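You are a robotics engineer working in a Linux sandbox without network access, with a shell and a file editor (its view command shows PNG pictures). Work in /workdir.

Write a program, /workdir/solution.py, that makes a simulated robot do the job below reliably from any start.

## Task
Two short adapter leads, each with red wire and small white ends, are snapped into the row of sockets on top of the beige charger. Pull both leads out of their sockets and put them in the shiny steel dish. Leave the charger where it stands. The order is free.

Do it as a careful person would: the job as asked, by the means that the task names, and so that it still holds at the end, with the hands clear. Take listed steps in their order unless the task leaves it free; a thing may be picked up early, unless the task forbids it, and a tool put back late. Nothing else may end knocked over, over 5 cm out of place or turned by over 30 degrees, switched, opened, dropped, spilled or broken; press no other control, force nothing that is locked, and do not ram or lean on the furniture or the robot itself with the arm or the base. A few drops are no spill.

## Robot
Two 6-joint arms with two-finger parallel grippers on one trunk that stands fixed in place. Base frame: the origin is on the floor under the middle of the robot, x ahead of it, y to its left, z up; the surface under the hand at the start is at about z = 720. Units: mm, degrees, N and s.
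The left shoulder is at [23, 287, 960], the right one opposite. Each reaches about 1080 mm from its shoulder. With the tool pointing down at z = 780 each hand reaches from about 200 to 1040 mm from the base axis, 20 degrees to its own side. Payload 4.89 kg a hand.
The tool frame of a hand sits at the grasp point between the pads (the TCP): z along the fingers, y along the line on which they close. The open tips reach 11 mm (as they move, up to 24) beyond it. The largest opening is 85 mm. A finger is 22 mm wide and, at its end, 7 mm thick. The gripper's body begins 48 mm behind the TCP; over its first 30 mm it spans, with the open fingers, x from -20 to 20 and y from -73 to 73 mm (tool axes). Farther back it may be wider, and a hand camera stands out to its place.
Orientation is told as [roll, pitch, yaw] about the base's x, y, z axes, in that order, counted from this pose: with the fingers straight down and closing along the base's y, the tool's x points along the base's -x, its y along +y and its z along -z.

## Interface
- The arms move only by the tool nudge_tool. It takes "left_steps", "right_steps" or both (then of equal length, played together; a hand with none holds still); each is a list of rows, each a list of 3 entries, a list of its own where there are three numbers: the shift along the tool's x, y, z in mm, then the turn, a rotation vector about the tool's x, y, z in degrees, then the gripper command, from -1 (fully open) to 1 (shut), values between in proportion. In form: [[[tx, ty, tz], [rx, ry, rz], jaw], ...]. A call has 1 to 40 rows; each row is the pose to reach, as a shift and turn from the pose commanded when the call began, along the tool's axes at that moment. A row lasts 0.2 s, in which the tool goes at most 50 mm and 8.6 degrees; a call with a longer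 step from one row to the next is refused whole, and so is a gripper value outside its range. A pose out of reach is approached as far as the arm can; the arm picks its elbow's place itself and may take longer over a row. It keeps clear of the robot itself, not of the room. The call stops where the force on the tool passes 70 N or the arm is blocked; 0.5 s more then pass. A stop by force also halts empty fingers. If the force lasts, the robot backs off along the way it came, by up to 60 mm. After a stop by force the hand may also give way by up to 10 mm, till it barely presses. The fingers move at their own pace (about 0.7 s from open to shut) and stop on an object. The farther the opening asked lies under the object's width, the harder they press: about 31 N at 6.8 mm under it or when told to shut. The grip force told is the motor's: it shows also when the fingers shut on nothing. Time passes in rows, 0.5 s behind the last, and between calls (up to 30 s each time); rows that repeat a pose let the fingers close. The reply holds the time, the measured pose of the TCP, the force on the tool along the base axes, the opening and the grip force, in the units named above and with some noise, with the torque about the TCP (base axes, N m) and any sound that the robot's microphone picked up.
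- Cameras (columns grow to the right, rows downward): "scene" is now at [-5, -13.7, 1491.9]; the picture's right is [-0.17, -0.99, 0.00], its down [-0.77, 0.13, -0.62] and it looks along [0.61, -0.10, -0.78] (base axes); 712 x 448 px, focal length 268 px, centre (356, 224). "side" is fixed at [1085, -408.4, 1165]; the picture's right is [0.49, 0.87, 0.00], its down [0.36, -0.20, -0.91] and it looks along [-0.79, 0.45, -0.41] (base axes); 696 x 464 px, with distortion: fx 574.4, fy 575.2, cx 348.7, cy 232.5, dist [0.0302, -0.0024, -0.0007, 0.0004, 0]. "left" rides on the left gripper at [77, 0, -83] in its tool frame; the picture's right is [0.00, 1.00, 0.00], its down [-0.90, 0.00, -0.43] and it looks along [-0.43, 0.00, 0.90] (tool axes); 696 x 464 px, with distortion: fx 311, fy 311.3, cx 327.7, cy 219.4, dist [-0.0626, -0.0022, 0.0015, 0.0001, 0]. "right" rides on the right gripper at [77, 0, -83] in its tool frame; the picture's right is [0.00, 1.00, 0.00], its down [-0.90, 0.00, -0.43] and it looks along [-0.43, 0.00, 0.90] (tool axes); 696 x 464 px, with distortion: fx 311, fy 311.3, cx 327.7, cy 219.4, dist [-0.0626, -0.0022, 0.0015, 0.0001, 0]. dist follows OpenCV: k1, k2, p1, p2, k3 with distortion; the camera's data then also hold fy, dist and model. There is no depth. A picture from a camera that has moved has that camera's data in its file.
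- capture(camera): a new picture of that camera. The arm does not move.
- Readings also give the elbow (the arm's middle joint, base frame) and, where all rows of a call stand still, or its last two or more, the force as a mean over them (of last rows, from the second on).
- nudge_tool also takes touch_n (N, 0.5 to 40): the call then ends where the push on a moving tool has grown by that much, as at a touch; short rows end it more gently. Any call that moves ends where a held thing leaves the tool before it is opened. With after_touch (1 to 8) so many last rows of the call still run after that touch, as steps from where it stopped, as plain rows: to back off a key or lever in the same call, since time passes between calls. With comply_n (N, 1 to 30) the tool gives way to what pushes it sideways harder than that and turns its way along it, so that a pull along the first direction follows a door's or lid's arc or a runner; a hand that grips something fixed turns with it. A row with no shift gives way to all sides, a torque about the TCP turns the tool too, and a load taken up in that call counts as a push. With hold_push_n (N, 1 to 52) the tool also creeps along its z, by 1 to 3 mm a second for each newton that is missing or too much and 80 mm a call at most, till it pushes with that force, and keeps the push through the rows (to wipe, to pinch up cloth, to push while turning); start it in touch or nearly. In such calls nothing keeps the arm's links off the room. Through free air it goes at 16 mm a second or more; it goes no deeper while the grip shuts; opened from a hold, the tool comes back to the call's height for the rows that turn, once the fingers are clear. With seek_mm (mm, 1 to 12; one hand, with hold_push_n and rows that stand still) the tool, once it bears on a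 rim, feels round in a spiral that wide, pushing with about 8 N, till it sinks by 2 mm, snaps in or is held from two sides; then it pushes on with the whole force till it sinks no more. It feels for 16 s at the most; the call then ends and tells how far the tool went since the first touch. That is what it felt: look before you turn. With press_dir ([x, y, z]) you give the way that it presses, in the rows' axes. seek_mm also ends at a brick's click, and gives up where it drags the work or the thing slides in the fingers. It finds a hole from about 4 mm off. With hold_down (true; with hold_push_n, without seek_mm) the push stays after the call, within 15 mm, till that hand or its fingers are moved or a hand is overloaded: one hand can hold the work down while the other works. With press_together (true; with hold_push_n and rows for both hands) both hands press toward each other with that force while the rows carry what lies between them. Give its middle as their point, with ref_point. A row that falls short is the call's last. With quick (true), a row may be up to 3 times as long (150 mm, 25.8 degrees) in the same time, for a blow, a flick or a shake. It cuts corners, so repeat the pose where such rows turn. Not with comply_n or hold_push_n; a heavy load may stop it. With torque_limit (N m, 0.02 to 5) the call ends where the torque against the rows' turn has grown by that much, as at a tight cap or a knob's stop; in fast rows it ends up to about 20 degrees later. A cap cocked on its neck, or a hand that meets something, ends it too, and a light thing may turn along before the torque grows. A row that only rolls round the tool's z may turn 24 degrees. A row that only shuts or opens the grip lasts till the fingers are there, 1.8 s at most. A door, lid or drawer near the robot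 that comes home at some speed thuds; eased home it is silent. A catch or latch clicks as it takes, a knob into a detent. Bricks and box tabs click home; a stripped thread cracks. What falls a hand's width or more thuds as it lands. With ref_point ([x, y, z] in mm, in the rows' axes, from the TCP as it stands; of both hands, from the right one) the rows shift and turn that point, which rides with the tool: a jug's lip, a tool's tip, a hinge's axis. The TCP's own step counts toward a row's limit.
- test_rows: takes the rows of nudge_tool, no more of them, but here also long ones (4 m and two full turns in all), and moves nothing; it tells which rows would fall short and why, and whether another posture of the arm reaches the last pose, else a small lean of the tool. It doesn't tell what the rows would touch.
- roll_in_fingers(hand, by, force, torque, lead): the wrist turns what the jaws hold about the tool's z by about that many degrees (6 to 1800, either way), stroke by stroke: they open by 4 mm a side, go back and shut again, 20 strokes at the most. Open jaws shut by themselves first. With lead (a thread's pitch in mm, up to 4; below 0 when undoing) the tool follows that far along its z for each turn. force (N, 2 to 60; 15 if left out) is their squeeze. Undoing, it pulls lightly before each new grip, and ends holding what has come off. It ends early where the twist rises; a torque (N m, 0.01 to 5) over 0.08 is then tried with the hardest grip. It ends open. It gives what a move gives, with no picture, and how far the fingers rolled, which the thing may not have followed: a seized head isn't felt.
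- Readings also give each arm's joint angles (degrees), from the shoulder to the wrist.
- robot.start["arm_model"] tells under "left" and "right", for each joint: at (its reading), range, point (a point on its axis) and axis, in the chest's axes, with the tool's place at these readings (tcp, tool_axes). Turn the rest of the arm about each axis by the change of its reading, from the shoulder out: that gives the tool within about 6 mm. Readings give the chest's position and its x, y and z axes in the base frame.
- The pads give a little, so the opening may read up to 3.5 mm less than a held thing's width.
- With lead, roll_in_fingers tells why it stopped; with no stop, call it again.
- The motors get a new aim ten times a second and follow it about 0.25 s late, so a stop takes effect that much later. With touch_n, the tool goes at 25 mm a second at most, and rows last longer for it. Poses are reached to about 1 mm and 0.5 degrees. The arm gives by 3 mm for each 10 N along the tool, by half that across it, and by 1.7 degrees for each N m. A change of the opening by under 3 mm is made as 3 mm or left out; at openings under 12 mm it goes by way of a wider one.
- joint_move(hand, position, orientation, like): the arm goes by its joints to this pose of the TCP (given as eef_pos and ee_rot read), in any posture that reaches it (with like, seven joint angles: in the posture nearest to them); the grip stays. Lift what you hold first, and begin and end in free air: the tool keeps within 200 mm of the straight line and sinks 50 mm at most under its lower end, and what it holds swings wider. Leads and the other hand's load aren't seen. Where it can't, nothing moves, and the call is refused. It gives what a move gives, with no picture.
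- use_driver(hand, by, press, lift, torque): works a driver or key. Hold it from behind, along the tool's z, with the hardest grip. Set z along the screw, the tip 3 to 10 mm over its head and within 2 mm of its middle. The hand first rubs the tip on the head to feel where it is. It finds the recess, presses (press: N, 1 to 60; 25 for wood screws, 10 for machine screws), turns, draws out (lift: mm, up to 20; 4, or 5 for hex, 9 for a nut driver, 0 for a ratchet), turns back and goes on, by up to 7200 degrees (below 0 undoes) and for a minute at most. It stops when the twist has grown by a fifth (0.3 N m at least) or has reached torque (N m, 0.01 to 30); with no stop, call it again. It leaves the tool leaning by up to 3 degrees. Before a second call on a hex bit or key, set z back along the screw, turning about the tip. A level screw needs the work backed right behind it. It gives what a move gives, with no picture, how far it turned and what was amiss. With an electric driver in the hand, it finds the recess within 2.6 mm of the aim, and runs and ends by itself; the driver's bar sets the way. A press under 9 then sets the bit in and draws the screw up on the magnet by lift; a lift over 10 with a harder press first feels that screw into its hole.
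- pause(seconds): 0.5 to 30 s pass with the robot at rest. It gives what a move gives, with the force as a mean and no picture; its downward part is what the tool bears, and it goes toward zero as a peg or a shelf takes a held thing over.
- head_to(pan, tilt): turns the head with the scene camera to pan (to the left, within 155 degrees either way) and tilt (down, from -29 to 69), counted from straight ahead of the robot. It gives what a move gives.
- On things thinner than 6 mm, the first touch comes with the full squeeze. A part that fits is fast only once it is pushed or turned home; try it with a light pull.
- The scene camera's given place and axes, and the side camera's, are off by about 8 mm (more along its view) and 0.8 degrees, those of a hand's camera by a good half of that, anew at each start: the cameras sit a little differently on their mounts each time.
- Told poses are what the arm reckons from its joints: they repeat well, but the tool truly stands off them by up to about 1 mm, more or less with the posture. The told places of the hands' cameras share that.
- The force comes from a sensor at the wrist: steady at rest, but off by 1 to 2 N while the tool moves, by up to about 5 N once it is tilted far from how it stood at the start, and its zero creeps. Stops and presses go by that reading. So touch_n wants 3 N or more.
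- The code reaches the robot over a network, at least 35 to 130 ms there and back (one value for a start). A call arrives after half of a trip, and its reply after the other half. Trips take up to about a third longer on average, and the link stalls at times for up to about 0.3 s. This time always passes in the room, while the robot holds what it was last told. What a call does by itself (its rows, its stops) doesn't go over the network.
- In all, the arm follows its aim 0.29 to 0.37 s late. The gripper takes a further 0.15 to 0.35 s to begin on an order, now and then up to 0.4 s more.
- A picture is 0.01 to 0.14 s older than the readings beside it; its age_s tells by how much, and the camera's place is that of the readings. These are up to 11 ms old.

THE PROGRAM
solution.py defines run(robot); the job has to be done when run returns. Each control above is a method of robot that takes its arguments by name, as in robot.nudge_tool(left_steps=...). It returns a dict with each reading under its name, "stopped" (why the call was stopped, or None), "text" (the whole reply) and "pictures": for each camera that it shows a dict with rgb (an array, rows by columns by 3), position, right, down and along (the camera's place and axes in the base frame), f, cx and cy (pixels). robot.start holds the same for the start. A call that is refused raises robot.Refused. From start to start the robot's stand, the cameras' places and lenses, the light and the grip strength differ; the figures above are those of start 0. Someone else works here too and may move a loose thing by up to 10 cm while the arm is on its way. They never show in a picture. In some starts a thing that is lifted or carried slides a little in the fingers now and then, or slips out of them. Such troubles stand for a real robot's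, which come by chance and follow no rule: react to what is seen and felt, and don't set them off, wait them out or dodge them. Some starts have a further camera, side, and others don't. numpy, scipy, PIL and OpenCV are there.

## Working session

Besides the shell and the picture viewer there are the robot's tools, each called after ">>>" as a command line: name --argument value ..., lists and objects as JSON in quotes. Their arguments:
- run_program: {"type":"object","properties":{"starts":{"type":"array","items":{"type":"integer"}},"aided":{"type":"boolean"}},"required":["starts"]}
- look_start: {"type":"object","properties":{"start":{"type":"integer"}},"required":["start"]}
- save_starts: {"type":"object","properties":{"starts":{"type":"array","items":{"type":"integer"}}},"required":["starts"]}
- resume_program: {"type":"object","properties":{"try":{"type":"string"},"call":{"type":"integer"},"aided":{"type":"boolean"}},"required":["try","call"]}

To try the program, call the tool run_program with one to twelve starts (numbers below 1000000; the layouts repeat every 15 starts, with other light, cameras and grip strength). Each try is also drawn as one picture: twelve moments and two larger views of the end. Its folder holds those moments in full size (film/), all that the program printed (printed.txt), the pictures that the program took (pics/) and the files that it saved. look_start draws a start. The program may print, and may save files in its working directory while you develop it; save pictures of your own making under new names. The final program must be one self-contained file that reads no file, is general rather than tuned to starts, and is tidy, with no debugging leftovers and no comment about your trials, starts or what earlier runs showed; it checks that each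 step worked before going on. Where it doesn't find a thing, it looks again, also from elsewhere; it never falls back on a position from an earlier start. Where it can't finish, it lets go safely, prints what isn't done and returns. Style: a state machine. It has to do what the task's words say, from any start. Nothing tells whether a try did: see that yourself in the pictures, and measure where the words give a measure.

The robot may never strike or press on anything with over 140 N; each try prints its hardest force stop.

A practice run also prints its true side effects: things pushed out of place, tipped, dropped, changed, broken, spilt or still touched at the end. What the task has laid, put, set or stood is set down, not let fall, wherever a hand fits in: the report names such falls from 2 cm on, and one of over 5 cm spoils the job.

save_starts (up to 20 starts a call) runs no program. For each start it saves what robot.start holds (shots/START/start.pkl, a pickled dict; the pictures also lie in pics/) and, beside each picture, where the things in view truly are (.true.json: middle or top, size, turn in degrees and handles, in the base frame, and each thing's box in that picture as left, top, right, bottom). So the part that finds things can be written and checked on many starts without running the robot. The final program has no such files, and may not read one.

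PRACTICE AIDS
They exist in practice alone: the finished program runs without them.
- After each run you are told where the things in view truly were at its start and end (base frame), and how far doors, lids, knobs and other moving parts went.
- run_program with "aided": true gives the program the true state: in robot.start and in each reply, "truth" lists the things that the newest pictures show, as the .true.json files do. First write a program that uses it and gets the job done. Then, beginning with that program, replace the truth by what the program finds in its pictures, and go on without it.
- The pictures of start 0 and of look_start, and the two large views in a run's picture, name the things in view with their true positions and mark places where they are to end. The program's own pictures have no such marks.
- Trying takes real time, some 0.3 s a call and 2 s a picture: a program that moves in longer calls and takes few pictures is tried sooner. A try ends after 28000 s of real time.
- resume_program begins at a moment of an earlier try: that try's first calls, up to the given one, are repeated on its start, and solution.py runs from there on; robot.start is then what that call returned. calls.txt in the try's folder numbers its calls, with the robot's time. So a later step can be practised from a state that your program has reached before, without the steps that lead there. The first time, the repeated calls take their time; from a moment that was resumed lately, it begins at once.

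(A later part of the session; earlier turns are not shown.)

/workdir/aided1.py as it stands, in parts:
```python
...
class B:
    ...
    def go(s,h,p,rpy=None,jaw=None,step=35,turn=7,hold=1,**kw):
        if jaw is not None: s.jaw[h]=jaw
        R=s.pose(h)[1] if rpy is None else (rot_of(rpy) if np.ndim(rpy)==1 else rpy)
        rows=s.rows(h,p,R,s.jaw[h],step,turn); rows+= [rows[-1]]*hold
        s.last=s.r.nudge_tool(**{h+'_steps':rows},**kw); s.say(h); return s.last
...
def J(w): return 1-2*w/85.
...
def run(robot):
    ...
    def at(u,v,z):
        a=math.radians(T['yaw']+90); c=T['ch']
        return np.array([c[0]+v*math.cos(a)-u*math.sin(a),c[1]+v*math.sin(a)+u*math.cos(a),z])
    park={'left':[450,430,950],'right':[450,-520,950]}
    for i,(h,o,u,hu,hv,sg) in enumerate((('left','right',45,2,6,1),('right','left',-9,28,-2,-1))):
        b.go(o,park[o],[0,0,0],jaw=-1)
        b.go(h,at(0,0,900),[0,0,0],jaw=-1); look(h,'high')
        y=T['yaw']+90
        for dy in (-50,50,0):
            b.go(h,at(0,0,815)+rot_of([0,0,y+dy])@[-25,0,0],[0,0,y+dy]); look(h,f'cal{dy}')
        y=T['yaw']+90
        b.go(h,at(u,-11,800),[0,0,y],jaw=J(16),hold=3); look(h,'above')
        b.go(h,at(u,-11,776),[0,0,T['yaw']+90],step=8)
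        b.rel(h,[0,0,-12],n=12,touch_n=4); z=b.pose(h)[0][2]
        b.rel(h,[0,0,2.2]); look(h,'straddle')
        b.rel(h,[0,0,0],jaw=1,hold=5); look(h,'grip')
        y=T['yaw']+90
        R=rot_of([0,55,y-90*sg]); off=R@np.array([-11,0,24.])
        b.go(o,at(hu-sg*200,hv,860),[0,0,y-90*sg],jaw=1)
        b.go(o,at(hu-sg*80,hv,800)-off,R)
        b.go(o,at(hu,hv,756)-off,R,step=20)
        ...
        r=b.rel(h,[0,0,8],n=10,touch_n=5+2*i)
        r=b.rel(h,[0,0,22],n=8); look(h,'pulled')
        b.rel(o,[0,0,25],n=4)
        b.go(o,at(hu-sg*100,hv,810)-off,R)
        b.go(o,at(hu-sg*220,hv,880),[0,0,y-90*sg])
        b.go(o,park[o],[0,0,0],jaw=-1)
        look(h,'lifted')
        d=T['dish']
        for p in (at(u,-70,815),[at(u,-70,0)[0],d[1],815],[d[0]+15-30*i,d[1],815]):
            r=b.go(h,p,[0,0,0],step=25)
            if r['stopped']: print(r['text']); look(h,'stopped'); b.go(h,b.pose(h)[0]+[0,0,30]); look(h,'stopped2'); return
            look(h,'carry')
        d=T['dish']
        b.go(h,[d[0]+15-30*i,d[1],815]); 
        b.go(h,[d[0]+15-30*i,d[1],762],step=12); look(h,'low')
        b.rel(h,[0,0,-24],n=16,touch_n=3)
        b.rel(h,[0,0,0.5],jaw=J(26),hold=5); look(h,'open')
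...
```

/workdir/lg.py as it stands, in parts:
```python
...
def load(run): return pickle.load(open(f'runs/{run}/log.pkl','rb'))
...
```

```bash
cd /workdir; f(){ sed 's/ pics=.*\] \[/ [/; s/ T=\[[^]]*\]//; s/the force on the tool changed.*/TOUCH/; s/ rot=\[[^]]*\]//; s/ stop=None//' | grep -v "steel\|beige\|^left_\|^right_\|^chest\|^head\|joints allow" | cut -c1-200; }; cat runs/009_start9/out.txt | f | grep -v "24.0, 19"; python3 - <<'E'
import re,glob
# lead height under the TCP while carried, per run
for r in sorted(glob.glob('runs/008_*'))+['runs/007_start1']:
    import pickle,numpy as np
    L=pickle.load(open(r+'/log.pkl','rb')); out=[]
    for e in L[1:]:
        if e['tag'] in('straddle','grip','pulled','lifted','carry','low'):
            h=e['cam']; p=np.array(e['read'][h+'_eef_pos']); sz=16 if h=='left' else 19
            for t in e['truth']:
                if 'adapter' in t['name'] and t['size'][2]==sz:
                    d=np.array(t['centre'])-p
                    out.append(f"{h[0]}{e['tag'][0]}({d[0]:.0f},{d[2]:.1f},{t['tilt']})" if abs(d).max()<30 else 'X')
    print(r[-6:],' '.join(out))
E
```

```text
t=50.1 left pos=[459.6, 195.1, 794.9] F=[-0.1, 0.0, 0.0] open=4.9 gf=32.7 []
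t=51.0 left pos=[454.4, 195.4, 796.6] F=[0.2, 0.1, 0.0] open=4.9 gf=31.8 []
   T red adapter lead [441.0, 198.0, 780.0] [9.0, 24.0, 16.0] -90.0 1 [772.0, 789.0]
t=52.0 left pos=[448.7, 194.8, 798.7] F=[-0.2, -0.2, -0.1] open=4.9 gf=31.8 []
   T red adapter lead [435.0, 197.0, 782.0] [9.0, 24.0, 16.0] -90.0 1 [774.0, 791.0]
t=53.0 left pos=[444.2, 195.4, 799.8] F=[0.0, -0.2, 0.1] open=4.9 gf=31.5 []
   T red adapter lead [430.0, 198.0, 784.0] [9.0, 24.0, 16.0] -90.0 1 [775.0, 792.0]
t=54.0 left pos=[439.3, 195.4, 801.7] F=[-0.3, -0.2, -0.1] open=0.8 gf=2.3 []
   T red adapter lead [413.0, 137.0, 729.0] [9.0, 24.0, 16.0] -3.0 120 [718.0, 740.0]
start2 ls(-13,-16.3,0) lg(-13,-16.2,0) lp(-14,-15.7,1) ll(-13,-16.4,1) lc(-13,-15.7,2) lc(-13,-16.5,1) lc(-14,-16.0,1) ll(-13,-16.1,1) rs(-12,-13.8,0) rg(-12,-13.7,0) rp(-13,-13.7,0) rl(-13,-14.0,0) rc(-12,-13.9,0) rc(-13,-15.7,4) rc(-13,-15.9,4) rl(-13,-15.9,4)
start3 ls(-13,-16.4,0) lg(-13,-16.3,1) lp(-13,-16.0,2) ll(-13,-15.7,2) lc(-13,-16.2,2)
start4 ls(-13,-16.5,0) lg(-13,-16.5,0) lp(-13,-16.1,1) ll(-13,-16.9,1) lc(-14,-16.3,1) lc(-13,-16.6,2) lc(-14,-16.8,2) ll(-13,-17.1,2) rs(-14,-14.3,0) rg(-14,-14.3,0) rp(-14,-14.5,0) rl(-14,-15.2,0) rc(-14,-15.0,0) rc(-14,-14.9,0) rc(-14,-14.9,0) rl(-14,-14.7,0)
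start5 ls(-13,-16.5,0) lg(-13,-16.4,1) lp(-13,-16.9,2) ll(-14,-16.6,2) lc(-13,-16.0,1) lc(-14,-16.8,1) lc(-14,-16.1,2) ll(-13,-16.8,2) rs(-13,-13.8,0) rg(-13,-13.8,0) X X X X X X
start6 ls(-14,-16.1,0) lg(-14,-16.1,1) lp(-14,-16.1,2) ll(-13,-15.9,2) lc(-14,-15.6,2) lc(-13,-16.4,1) lc(-14,-16.1,2) ll(-14,-16.4,2) rs(-13,-14.3,0) rg(-13,-14.2,0) rp(-13,-14.2,0) rl(-13,-15.0,0) rc(-13,-14.3,0) rc(-14,-14.7,0) rc(-13,-15.1,0) rl(-14,-14.4,0)
start7 ls(-13,-16.4,0) lg(-13,-16.6,1) lp(-13,-16.2,1) ll(-13,-16.9,2) lc(-14,-16.9,4) lc(-14,-16.6,4) lc(-14,-17.0,5) ll(-14,-16.5,5) rs(-14,-14.1,0) rg(-14,-14.1,0) rp(-14,-14.2,1) rl(-14,-14.9,1) rc(-14,-14.4,0) rc(-13,-15.0,1) rc(-14,-14.9,1) rl(-14,-14.6,0)
start8 ls(-13,-16.8,0) lg(-13,-16.8,1) lp(-14,-16.3,1) ll(-14,-16.1,2) lc(-14,-17.2,1) lc(-14,-16.4,1) lc(-13,-17.1,2) X rs(-13,-13.9,0) rg(-13,-13.9,0) rp(-13,-13.7,0) rl(-12,-14.3,0) rc(-12,-14.4,0) rc(-12,-14.4,0) rc(-13,-14.6,0) rl(-13,-14.6,0)
start9 ls(-13,-16.2,0) lg(-13,-16.2,0) lp(-13,-15.9,1) ll(-14,-16.6,1)
start1 ls(-13,-16.2,0) lg(-13,-16.2,1) lp(-14,-16.2,2) ll(-13,-16.5,2) lc(-13,-16.0,2) lc(-13,-15.6,2) lc(-14,-15.9,2) ll(-14,-15.7,2) rs(-13,-14.2,0) rg(-13,-14.3,0) rp(-13,-14.7,0) rl(-13,-14.7,0) rc(-12,-14.7,0) rc(-13,-14.9,1) rc(-13,-15.0,0) rl(-13,-14.4,0)
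```

```bash
cd /workdir; cp aided1.py solution.py; python3 - <<'E'
s=open('solution.py').read()
s=s.replace("b.go(h,at(u,-11,800),[0,0,y],jaw=J(16),hold=3)","b.go(h,at(u+2.5*sg,-27,800),[0,0,y],jaw=J(20),hold=3)")
s=s.replace("b.go(h,at(u,-11,776),","b.go(h,at(u+2.5*sg,-27,776),")
s=s.replace("d[0]+15-30*i","d[0]+12-36*i")
s=s.replace("at(u,-70,815)","at(u,-80,815)").replace("at(u,-70,0)","at(u,-80,0)")
open('solution.py','w').write(s)
E
cat > slide.py <<'E'
import sys,glob,pickle,numpy as np
for r in sorted(glob.glob(f'runs/{sys.argv[1]}_*')):
    L=pickle.load(open(r+'/log.pkl','rb')); out=[]
    for e in L[1:]:
        if e['tag'] in('straddle','grip','pulled','lifted','carry','low','stopped'):
            h=e['cam']; p=np.array(e['read'][h+'_eef_pos']); sz=16 if h=='left' else 19
            for t in e['truth']:
                if 'adapter' in t['name'] and t['size'][2]==sz:
                    d=np.array(t['centre'])-p
                    out.append(f"{h[0]}{e['tag'][0]}({d[0]:.0f},{d[2]:.0f},t{t['tilt']},y{t['yaw']:.0f},o{e['read'][h+'_opening']})" if abs(d).max()<35 else 'X')
                if 'beige' in t['name'] and e['tag'] in('grip','pulled'): out.append(f"C{t['centre'][:2]}{t['yaw']}")
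    print(r[-6:],' '.join(out))
E
```

```text
(no output)
```

>>> run_program --starts '[3,5,9]' --aided true

```text
start 3: the program ran to its end; ended at 158 s after 95 calls; force stops 0; side effects: none; picture: runs/010_start3/film.png
truly, at the start (base frame, mm): red adapter lead middle [396.0, 39.0, 758.0], turned -90.0 degrees; steel parts dish middle [555.0, -235.0, 741.0], turned -90.0 degrees; red adapter lead middle [396.0, 97.0, 756.0], turned -90.0 degrees; grey wash bowl middle [713.0, -285.0, 747.0], turned -90.0 degrees; orange flight battery middle [551.0, 198.0, 733.0], turned 1.0 degrees; purple flight battery middle [551.0, 132.0, 733.0], turned -4.0 degrees; kitchen scale tare button middle [531.0, -101.0, 739.0], slid to -0.0 (shut 0.0, open 2.0); green flight battery middle [551.0, 262.0, 733.0], turned -2.0 degrees; six-port charger charge key middle [435.0, 92.0, 746.0], slid to -0.0 (shut 0.0, open 2.0); six-port charger store key middle [435.0, 72.0, 746.0], slid to -0.0 (shut 0.0, open 2.0); hex key middle [550.0, -380.0, 722.0], turned 0.0 degrees; orange battery lead middle [631.0, 206.0, 728.0]; purple battery lead middle [631.0, 133.0, 728.0]; six-port charger port two middle [405.0, 77.0, 746.0], slid to -0.0 (shut 0.0, open 0.0); green battery lead middle [624.0, 266.0, 728.0]; kitchen scale middle [620.0, -50.0, 729.0], turned -93.0 degrees
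truly, at the end (base frame, mm): red adapter lead middle [530.0, -240.0, 737.0], turned -177.0 degrees; steel parts dish middle [555.0, -235.0, 741.0], turned -90.0 degrees; red adapter lead middle [566.0, -230.0, 737.0], turned -3.0 degrees; pliers middle [517.0, -532.0, 728.0], turned -85.0 degrees; sponge middle [535.0, 450.0, 736.0]; mug middle [535.0, 560.0, 767.0], turned 30.0 degrees; blue flight battery middle [551.0, 328.0, 733.0], turned 3.0 degrees; cross screwdriver middle [605.0, -480.0, 735.0], turned -92.0 degrees; hex key middle [550.0, -380.0, 722.0], turned 0.0 degrees; green flight battery middle [551.0, 262.0, 733.0], turned -2.0 degrees; blue battery lead middle [623.0, 338.0, 728.0]; nut driver middle [650.0, -485.0, 735.0], turned -87.0 degrees; water bottle middle [535.0, 680.0, 826.0], turned -90.0 degrees; power supply plug middle [662.0, 391.0, 724.0], turned -164.0 degrees; battery box catch middle [727.0, -515.0, 799.0], turned to 0.0 degrees (shut 0.0, open 90.0); green battery lead middle [624.0, 266.0, 728.0]
truly, parts that move: kitchen scale tare button slides from 0 (shut) to 2 (open) mm: -0 at the start, -0 to -0 on the way, -0 at the end; six-port charger charge key slides from 0 (shut) to 2 (open) mm: -0 at the start, -0 to -0 on the way, -0 at the end; six-port charger store key slides from 0 (shut) to 2 (open) mm: -0 at the start, -0 to -0 on the way, -0 at the end; six-port charger port two slides from 0 (shut) to 0 (open) mm: -0 at the start, -0 to -0 on the way, -0 at the end; battery box catch turns from 0 (shut) to 90 (open) degrees: 0 at the start, 0 to 0 on the way, 0 at the end; six-port charger port three slides from 0 (shut) to 0 (open) mm: -0 at the start, -0 to -0 on the way, -0 at the end; six-port charger port five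 slides from 0 (shut) to 0 (open) mm: -0 at the start, -0 to -0 on the way, -0 at the end; six-port charger port six slides from 0 (shut) to 0 (open) mm: -0 at the start, -0 to -0 on the way, -0 at the end

start 5: the program ran to its end; ended at 62 s after 38 calls; force stops 0; side effects: none; picture: runs/010_start5/film.png
truly, at the start (base frame, mm): red adapter lead middle [446.0, 89.0, 758.0], turned -90.0 degrees; steel parts dish middle [605.0, -185.0, 741.0], turned -90.0 degrees; red adapter lead middle [446.0, 147.0, 756.0], turned -90.0 degrees; orange flight battery middle [601.0, 248.0, 733.0], turned 1.0 degrees; grey wash bowl middle [763.0, -235.0, 747.0], turned -90.0 degrees; green flight battery middle [601.0, 312.0, 733.0], turned -2.0 degrees; purple flight battery middle [601.0, 182.0, 733.0], turned -4.0 degrees; kitchen scale tare button middle [581.0, -51.0, 739.0], slid to -0.0 (shut 0.0, open 2.0); six-port charger charge key middle [485.0, 142.0, 746.0], slid to -0.0 (shut 0.0, open 2.0); six-port charger store key middle [485.0, 122.0, 746.0], slid to -0.0 (shut 0.0, open 2.0); blue flight battery middle [601.0, 378.0, 733.0], turned 3.0 degrees; six-port charger port two middle [455.0, 127.0, 746.0], slid to -0.0 (shut 0.0, open 0.0); six-port charger port three middle [455.0, 109.0, 746.0], slid to -0.0 (shut 0.0, open 0.0); orange battery lead middle [681.0, 256.0, 728.0]; kitchen scale middle [670.0, 0.0, 729.0], turned -93.0 degrees; hex key middle [600.0, -330.0, 722.0], turned 0.0 degrees
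truly, at the end (base frame, mm): red adapter lead middle [477.0, 97.0, 758.0], turned -65.0 degrees; steel parts dish middle [605.0, -185.0, 741.0], turned -90.0 degrees; red adapter lead middle [580.0, -182.0, 738.0], turned -67.0 degrees; kitchen scale tare button middle [581.0, -51.0, 739.0], slid to -0.0 (shut 0.0, open 2.0); grey wash bowl middle [763.0, -235.0, 747.0], turned -90.0 degrees; hex key middle [600.0, -330.0, 722.0], turned 0.0 degrees; kitchen scale middle [670.0, 0.0, 729.0], turned -93.0 degrees; pliers middle [567.0, -482.0, 728.0], turned -85.0 degrees; cross screwdriver middle [655.0, -430.0, 735.0], turned -92.0 degrees; six-port charger power inlet middle [518.0, 65.0, 732.0], slid to -0.0 (shut 0.0, open 0.0); nut driver middle [700.0, -435.0, 735.0], turned -87.0 degrees; six-port charger port six middle [499.0, 70.0, 746.0], slid to -0.0 (shut 0.0, open 0.0); orange right-hand propeller middle [899.0, -213.0, 728.0], turned -90.0 degrees; grey spares box middle [898.0, -249.0, 732.0], turned -90.0 degrees; six-port charger port five middle [492.0, 86.0, 746.0], slid to -0.0 (shut 0.0, open 0.0); orange left-hand propeller middle [892.0, -291.0, 728.0], turned -90.0 degrees
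truly, parts that move: kitchen scale tare button slides from 0 (shut) to 2 (open) mm: -0 at the start, -0 to -0 on the way, -0 at the end; six-port charger charge key slides from 0 (shut) to 2 (open) mm: -0 at the start, -0 to -0 on the way, -0 at the end; six-port charger store key slides from 0 (shut) to 2 (open) mm: -0 at the start, -0 to -0 on the way, -0 at the end; six-port charger port two slides from 0 (shut) to 0 (open) mm: -0 at the start, -0 to -0 on the way, -0 at the end; six-port charger port three slides from 0 (shut) to 0 (open) mm: -0 at the start, -0 to -0 on the way, -0 at the end; six-port charger port five slides from 0 (shut) to 0 (open) mm: -0 at the start, -0 to -0 on the way, -0 at the end; six-port charger port six slides from 0 (shut) to 0 (open) mm: -0 at the start, -0 to -0 on the way, -0 at the end; six-port charger power inlet slides from 0 (shut) to 0 (open) mm: -0 at the start, -0 to -0 on the way, -0 at the end

start 9: the program ran to its end; ended at 138 s after 85 calls; force stops 0; side effects: none; picture: runs/010_start9/film.png
truly, at the start (base frame, mm): red adapter lead middle [446.0, 139.0, 758.0], turned -90.0 degrees; steel parts dish middle [605.0, -135.0, 741.0], turned -90.0 degrees; red adapter lead middle [446.0, 197.0, 756.0], turned -90.0 degrees; six-port charger charge key middle [485.0, 192.0, 746.0], slid to -0.0 (shut 0.0, open 2.0); purple flight battery middle [601.0, 232.0, 733.0], turned -4.0 degrees; orange flight battery middle [601.0, 298.0, 733.0], turned 1.0 degrees; six-port charger store key middle [485.0, 172.0, 746.0], slid to -0.0 (shut 0.0, open 2.0); six-port charger port two middle [455.0, 177.0, 746.0], slid to -0.0 (shut 0.0, open 0.0); six-port charger port three middle [455.0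, 159.0, 746.0], slid to -0.0 (shut 0.0, open 0.0); green flight battery middle [601.0, 363.0, 733.0], turned -2.0 degrees; beige six-port charger middle [470.0, 150.0, 733.0], turned -90.0 degrees; six-port charger port five middle [455.0, 123.0, 746.0], slid to -0.0 (shut 0.0, open 0.0); purple battery lead middle [681.0, 233.0, 728.0]; orange battery lead middle [681.0, 306.0, 728.0]; six-port charger port six middle [455.0, 105.0, 746.0], slid to -0.0 (shut 0.0, open 0.0); blue flight battery middle [601.0, 429.0, 733.0], turned 3.0 degrees
truly, at the end (base frame, mm): red adapter lead middle [455.0, -126.0, 724.0], turned -115.0 degrees; steel parts dish middle [605.0, -135.0, 741.0], turned -90.0 degrees; red adapter lead middle [607.0, -121.0, 737.0], turned 67.0 degrees; kitchen scale tare button middle [581.0, 0.0, 739.0], slid to -0.0 (shut 0.0, open 2.0); hex key middle [600.0, -280.0, 722.0], turned 0.0 degrees; blue flight battery middle [601.0, 429.0, 733.0], turned 3.0 degrees; green flight battery middle [601.0, 363.0, 733.0], turned -2.0 degrees; kitchen scale middle [670.0, 50.0, 729.0], turned -93.0 degrees; six-port charger power inlet middle [514.0, 110.0, 732.0], slid to -0.0 (shut 0.0, open 0.0); six-port charger port six middle [496.0, 118.0, 746.0], slid to -0.0 (shut 0.0, open 0.0); grey wash bowl middle [763.0, -185.0, 747.0], turned -90.0 degrees; sponge middle [585.0, 550.0, 736.0]; six-port charger port five middle [491.0, 135.0, 746.0], slid to -0.0 (shut 0.0, open 0.0); orange flight battery middle [601.0, 298.0, 733.0], turned 1.0 degrees; cross screwdriver middle [655.0, -380.0, 735.0], turned -92.0 degrees; six-port charger charge key middle [499.0, 210.0, 746.0], slid to -0.0 (shut 0.0, open 2.0)
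truly, parts that move: six-port charger charge key slides from 0 (shut) to 2 (open) mm: -0 at the start, -0 to -0 on the way, -0 at the end; six-port charger store key slides from 0 (shut) to 2 (open) mm: -0 at the start, -0 to -0 on the way, -0 at the end; six-port charger port two slides from 0 (shut) to 0 (open) mm: -0 at the start, -0 to -0 on the way, -0 at the end; six-port charger port three slides from 0 (shut) to 0 (open) mm: -0 at the start, -0 to -0 on the way, -0 at the end; six-port charger port five slides from 0 (shut) to 0 (open) mm: -0 at the start, -0 to -0 on the way, -0 at the end; six-port charger port six slides from 0 (shut) to 0 (open) mm: -0 at the start, -0 to -0 on the way, -0 at the end; six-port charger power inlet slides from 0 (shut) to 0 (open) mm: -0 at the start, -0 to -0 on the way, -0 at the end; kitchen scale tare button slides from 0 (shut) to 2 (open) mm: -0 at the start, -0 to -0 on the way, -0 at the end
```

```bash
cd /workdir; python3 slide.py 010; grep -h "pop\|left the tool" runs/010*/out.txt | cut -c1-100
```

```text
start3 ls(2,-16,t0,y-90,o20.0) lg(2,-16,t2,y-80,o6.7) C[425.0, 53.0]-85.0 lp(2,-16,t1,y-80,o6.7) C[424.0, 53.0]-85.0 ll(2,-17,t1,y-80,o6.7) lc(2,-17,t2,y-81,o6.7) lc(2,-17,t2,y-81,o6.7) lc(2,-16,t1,y-80,o6.7) ll(2,-17,t1,y-80,o6.7) rs(2,-15,t0,y-85,o20.3) rg(4,-15,t0,y-92,o6.7) C[426.0, 48.0]-92.0 rp(3,-16,t0,y-92,o6.7) C[426.0, 48.0]-92.0 rl(2,-16,t0,y-92,o6.7) rc(3,-16,t1,y-97,o6.7) rc(3,-16,t0,y-97,o6.7) rc(2,-17,t1,y-97,o6.7) rl(2,-16,t1,y-97,o6.7)
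start5 ls(3,-16,t0,y-90,o19.8) lg(2,-16,t1,y-81,o6.7) C[494.0, 117.0]-65.0 lp(2,-16,t1,y-81,o6.7) C[494.0, 117.0]-65.0 ll(2,-16,t1,y-81,o6.7) lc(2,-16,t1,y-81,o6.7) lc(2,-16,t1,y-80,o6.7) X
start9 ls(3,-16,t0,y-90,o19.8) lg(2,-16,t1,y-80,o6.8) C[494.0, 168.0]-65.0 lp(1,-16,t1,y-81,o6.8) C[495.0, 168.0]-65.0 ll(2,-16,t1,y-81,o6.8) lc(2,-16,t1,y-81,o6.8) lc(2,-16,t1,y-80,o6.8) lc(2,-16,t1,y-81,o6.8) ll(-10,-25,t84,y65,o0.0) rs(3,-15,t0,y-65,o20.5) rg(2,-16,t0,y-73,o6.8) C[497.0, 165.0]-73.0 rp(2,-16,t0,y-72,o6.8) C[497.0, 165.0]-72.0 rl(2,-16,t0,y-72,o6.8) rc(2,-18,t4,y-97,o6.8) rc(2,-18,t4,y-97,o6.8) X
t=25.4 left pos=[393.5, 97.7, 772.2] rot=[-0.1, 0.1, 0.4] F=[-0.8, 0.3, 0.4] T=[-0.04, -0.1, 0.0] op
t=120.5 right pos=[397.8, 39.2, 780.9] rot=[0.4, -0.3, 5.1] F=[0.5, 0.1, -0.1] T=[-0.01, 0.04, -0.01
t=24.5 left pos=[443.0, 147.7, 772.3] rot=[0.2, 0.0, -0.2] F=[0.5, 0.4, -0.1] T=[-0.04, 0.05, 0.01] 
t=60.2 left pos=[617.1, -184.8, 816.0] rot=[0.0, -0.2, -0.2] F=[-0.5, 0.1, -0.2] T=[-0.02, -0.07, 0.
stopped in row 10 (left hand): the held thing left the tool; the commanded pose is now the measured 
t=23.9 left pos=[443.4, 198.1, 772.0] rot=[-0.3, 0.1, -0.2] F=[-0.2, -0.3, 0.3] T=[0.04, -0.04, 0.01
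t=62.8 left pos=[616.6, -134.2, 762.3] rot=[-0.1, -0.2, -0.2] F=[-0.3, -0.2, 0.0] T=[0.03, -0.07, -0
t=117.0 right pos=[474.6, 146.8, 781.2] rot=[0.1, 0.0, 24.7] F=[-0.4, -1.2, 0.2] T=[0.18, -0.05, -0.
t=136.2 right pos=[515.1, -135.5, 814.1] rot=[0.0, 0.6, 0.0] F=[-0.2, -0.5, 0.8] T=[0.06, -0.03, -0.
stopped in row 5 (right hand): the held thing left the tool; the commanded pose is now the measured 
```

```bash
cd /workdir; cp solution.py aided2.py; cat > vis.py <<'E'
import numpy as np, cv2, math, pickle, glob
def project(p,pts):
    d=np.asarray(pts,float)-p['position']
    z=d@p['along']; zz=np.maximum(z,1e-3); x=d@p['right']/zz; y=d@p['down']/zz
    r2=x*x+y*y; ok=(z>1)&(r2<3.5)
    if 'dist' in p:
        k1,k2,p1,p2,k3=p['dist']; k=1+r2*(k1+r2*(k2+r2*k3))
        x,y=x*k+2*p1*x*y+p2*(r2+2*x*x), y*k+p1*(r2+2*y*y)+2*p2*x*y
    return np.where(ok,p['f']*x+p['cx'],-99),np.where(ok,p.get('fy',p['f'])*y+p['cy'],-99)
def rect(p,c,z,half,res,yaw=0):
    a=math.radians(yaw); xs=np.arange(-half[0],half[0]+1e-6,res); ys=np.arange(-half[1],half[1]+1e-6,res)
    X,Y=np.meshgrid(xs,ys,indexing='ij')
    P=np.stack([c[0]+X*math.cos(a)-Y*math.sin(a),c[1]+X*math.sin(a)+Y*math.cos(a),np.full_like(X,z)],-1)
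    u,v=project(p,P)
    return cv2.remap(p['rgb'],u.astype('f4'),v.astype('f4'),cv2.INTER_LINEAR)
def logs(pat='0*'):
    for r in sorted(glob.glob(f'runs/{pat}/log.pkl')):
        yield r.split('/')[1],pickle.load(open(r,'rb'))
def thing(e,name):
    return [t for t in e['truth'] if name in t['name']]
E
python3 - <<'E'
from vis import *
ims=[]
for r,L in logs():
    for e in L[1:]:
        if e['tag']=='cal0' and thing(e,'beige'):
            t=thing(e,'beige')[0]; ims.append(rect(e['pic'],t['centre'],746,(42,72),0.4,t['yaw']+90))
print(len(ims),ims[0].shape)
ims=ims[:20]
cv2.imwrite('v/a.png',np.vstack([np.hstack(ims[i:i+4]) for i in range(0,20,4)])[:,:,::-1])
E
```

```text
21 (211, 361, 3)
```

View /workdir/v/a.png

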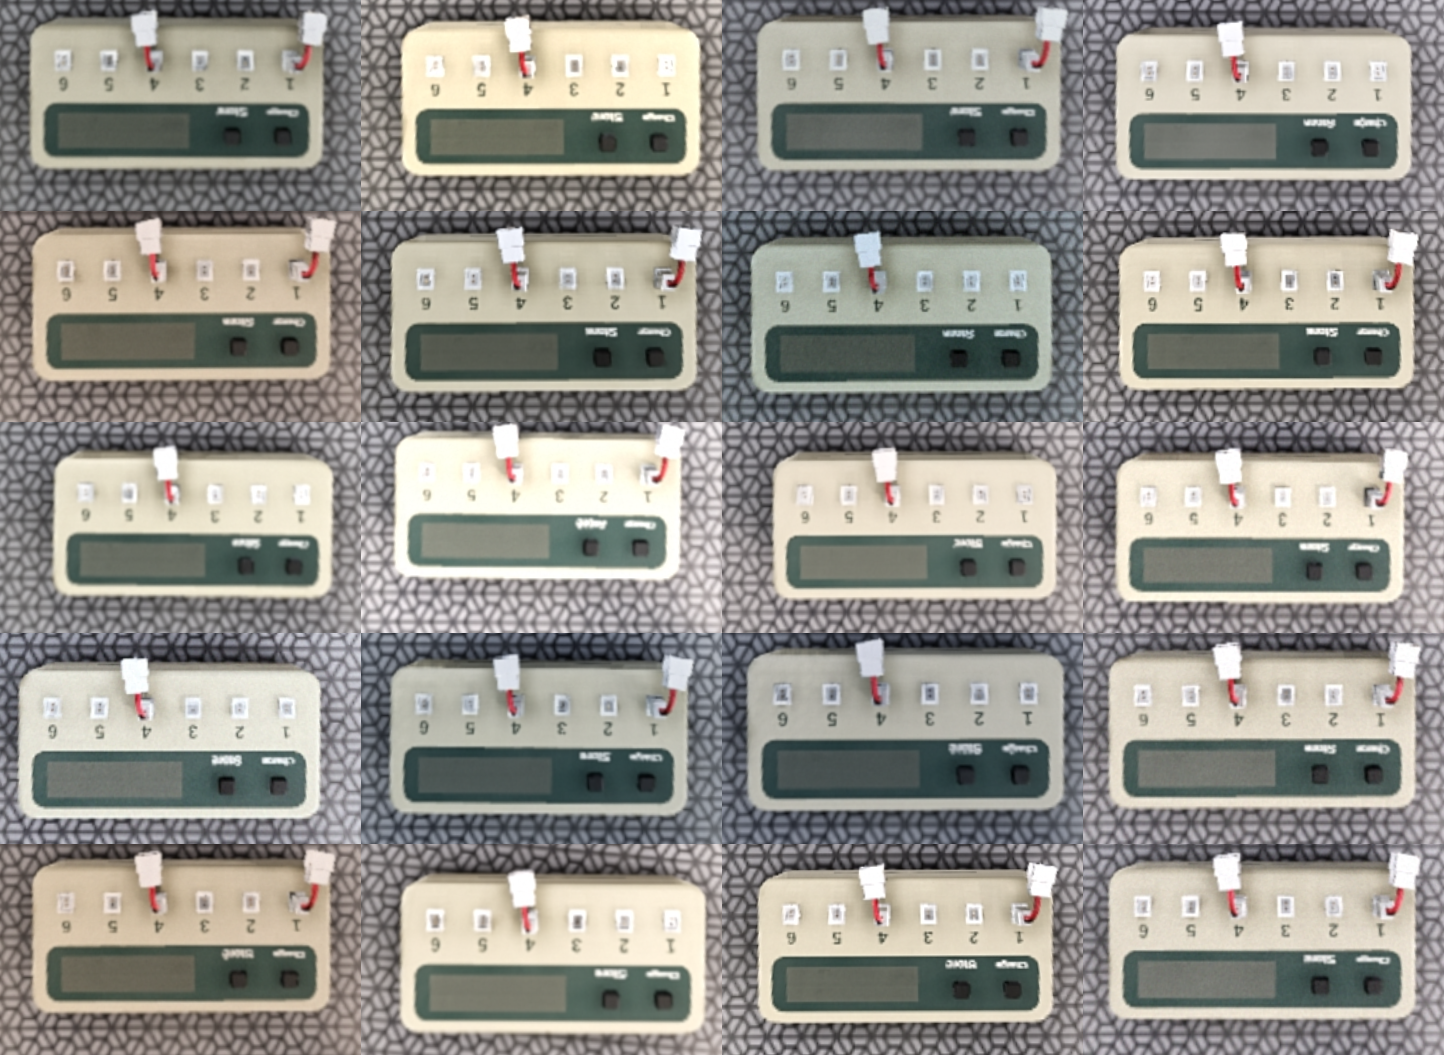

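```bash
cd /workdir; python3 - <<'E'
from vis import *
ims=[];res=0.2
for r,L in logs():
    for e in L[1:]:
        if e['tag'] in('cal0','cal50','cal-50') and thing(e,'beige') and e['cam']=='right':
            t=thing(e,'beige')[0]; ims.append(rect(e['pic'],t['centre'],746,(42,72),res,t['yaw']+90))
ref=ims[2]
g=lambda i:cv2.GaussianBlur(i.astype('f4').mean(2),(0,0),2)
acc=[]
for im in ims:
    a,b=g(ref),g(im)
    m=cv2.matchTemplate(b,a[150:350,90:630],cv2.TM_CCOEFF_NORMED); _,_,_,loc=cv2.minMaxLoc(m)
    W=np.float32([[1,0,loc[0]],[0,1,loc[1]]])
    cc,W=cv2.findTransformECC(a[110:350,90:630],b,W+np.float32([[0,0,0],[0,0,-40]]),cv2.MOTION_AFFINE,(3,60,1e-5),None,1)
    W[:,2]-=W[:,:2]@[90,110]
    acc.append(cv2.warpAffine(im,W,ref.shape[1::-1],flags=cv2.WARP_INVERSE_MAP|1))
m=np.median(acc,0).astype('u1'); print(len(acc))
big=cv2.resize(m,None,fx=2,fy=2,interpolation=cv2.INTER_CUBIC)
cv2.imwrite('v/a.png',big[:,:,::-1])
G=m.astype('f4').mean(2)
def edges(p,thr):
    d=np.gradient(cv2.GaussianBlur(p[None].astype('f4'),(0,0),1.5)[0]); a=abs(d)
    return [(round(i+0.5*(a[i-1]-a[i+1])/(a[i-1]-2*a[i]+a[i+1]),1),int(d[i])) for i in range(1,len(p)-1) if a[i]>thr and a[i]>=a[i-1] and a[i]>a[i+1]]
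B=m[:,:,2].astype('f4')
print('row sockets',edges(B[128:140].mean(0),2))
print('row panel',edges(G[275:295].mean(0),1.5))
print('col',edges(G[:,200:260].mean(1),1.5))
print('col sock',edges(B[:,140:160].mean(1),2))
print('col key',edges(G[:,590:605].mean(1),1.5))
print(m[200,350],m[245,400],m[280,230],m[288,597],m[20:40].reshape(-1,3).mean(0))
E
```

```text
27
row sockets [(np.float32(15.0), 19), (np.float32(30.8), 3), (np.float32(68.6), -2), (np.float32(77.6), 9), (np.float32(130.6), 6), (np.float32(138.4), -4), (np.float32(145.4), -4), (np.float32(155.1), 4), (np.float32(164.0), -7), (np.float32(224.2), 5), (np.float32(232.4), -5), (np.float32(236.8), -4), (np.float32(248.0), 7), (np.float32(256.3), -8), (np.float32(295.4), -2), (np.float32(303.5), -2), (np.float32(317.8), -3), (np.float32(325.7), 8), (np.float32(348.4), -5), (np.float32(409.8), 10), (np.float32(418.2), -9), (np.float32(434.1), 9), (np.float32(441.9), -7), (np.float32(502.7), 9), (np.float32(510.7), -7), (np.float32(527.8), 7), (np.float32(535.1), -6), (np.float32(595.7), 8), (np.float32(605.7), -4), (np.float32(620.7), 6), (np.float32(627.9), -6), (np.float32(676.2), -11), (np.float32(682.0), -7), (np.float32(692.7), 4)]
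row panel [(np.float32(16.9), 23), (np.float32(23.4), 3), (np.float32(71.4), -2), (np.float32(80.1), 12), (np.float32(108.9), -17), (np.float32(138.5), 4), (np.float32(404.6), -4), (np.float32(473.5), -4), (np.float32(482.4), 2), (np.float32(509.6), 1), (np.float32(576.4), -5), (np.float32(584.5), 2), (np.float32(612.0), 2), (np.float32(648.8), 18), (np.float32(677.2), -13), (np.float32(705.6), 1), (np.float32(717.7), -1)]
col [(np.float32(5.9), -1), (np.float32(12.2), 2), (np.float32(21.3), -2), (np.float32(24.6), -2), (np.float32(57.5), 10), (np.float32(110.9), 3), (np.float32(119.6), -2), (np.float32(151.5), -2), (np.float32(165.9), -2), (np.float32(192.1), 3), (np.float32(217.0), -19), (np.float32(236.9), 5), (np.float32(308.6), -4), (np.float32(327.5), 16), (np.float32(349.8), -16), (np.float32(360.8), 1), (np.float32(378.6), 1), (np.float32(388.2), -2), (np.float32(395.8), 1), (np.float32(411.5), -22)]
col sock [(np.float32(7.1), -2), (np.float32(13.9), 2), (np.float32(24.4), -4), (np.float32(57.7), 12), (np.float32(111.3), 7), (np.float32(122.2), -5), (np.float32(140.2), 3), (np.float32(151.3), -5), (np.float32(166.8), -7), (np.float32(181.5), 3), (np.float32(191.4), 6), (np.float32(217.0), -17), (np.float32(236.9), 3), (np.float32(308.1), -3), (np.float32(327.6), 16), (np.float32(350.1), -16), (np.float32(358.9), 4), (np.float32(372.8), -2), (np.float32(380.9), 2), (np.float32(387.3), -3), (np.float32(402.4), 2), (np.float32(411.8), -25)]
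col key [(np.float32(12.8), 4), (np.float32(19.7), -3), (np.float32(44.6), -1), (np.float32(57.0), 11), (np.float32(110.4), 2), (np.float32(150.9), -1), (np.float32(164.1), -1), (np.float32(170.4), 1), (np.float32(216.3), -19), (np.float32(228.3), 21), (np.float32(238.7), -19), (np.float32(265.2), -6), (np.float32(274.0), 4), (np.float32(302.2), 4), (np.float32(326.4), 17), (np.float32(348.9), -12), (np.float32(368.9), -2), (np.float32(376.1), 5), (np.float32(387.2), -2), (np.float32(394.9), 2), (np.float32(409.8), -25)]
[227 219 203] [114 119 110] [113 115 106] [53 54 55] [94.54701803 93.82760055 99.01054092]
```

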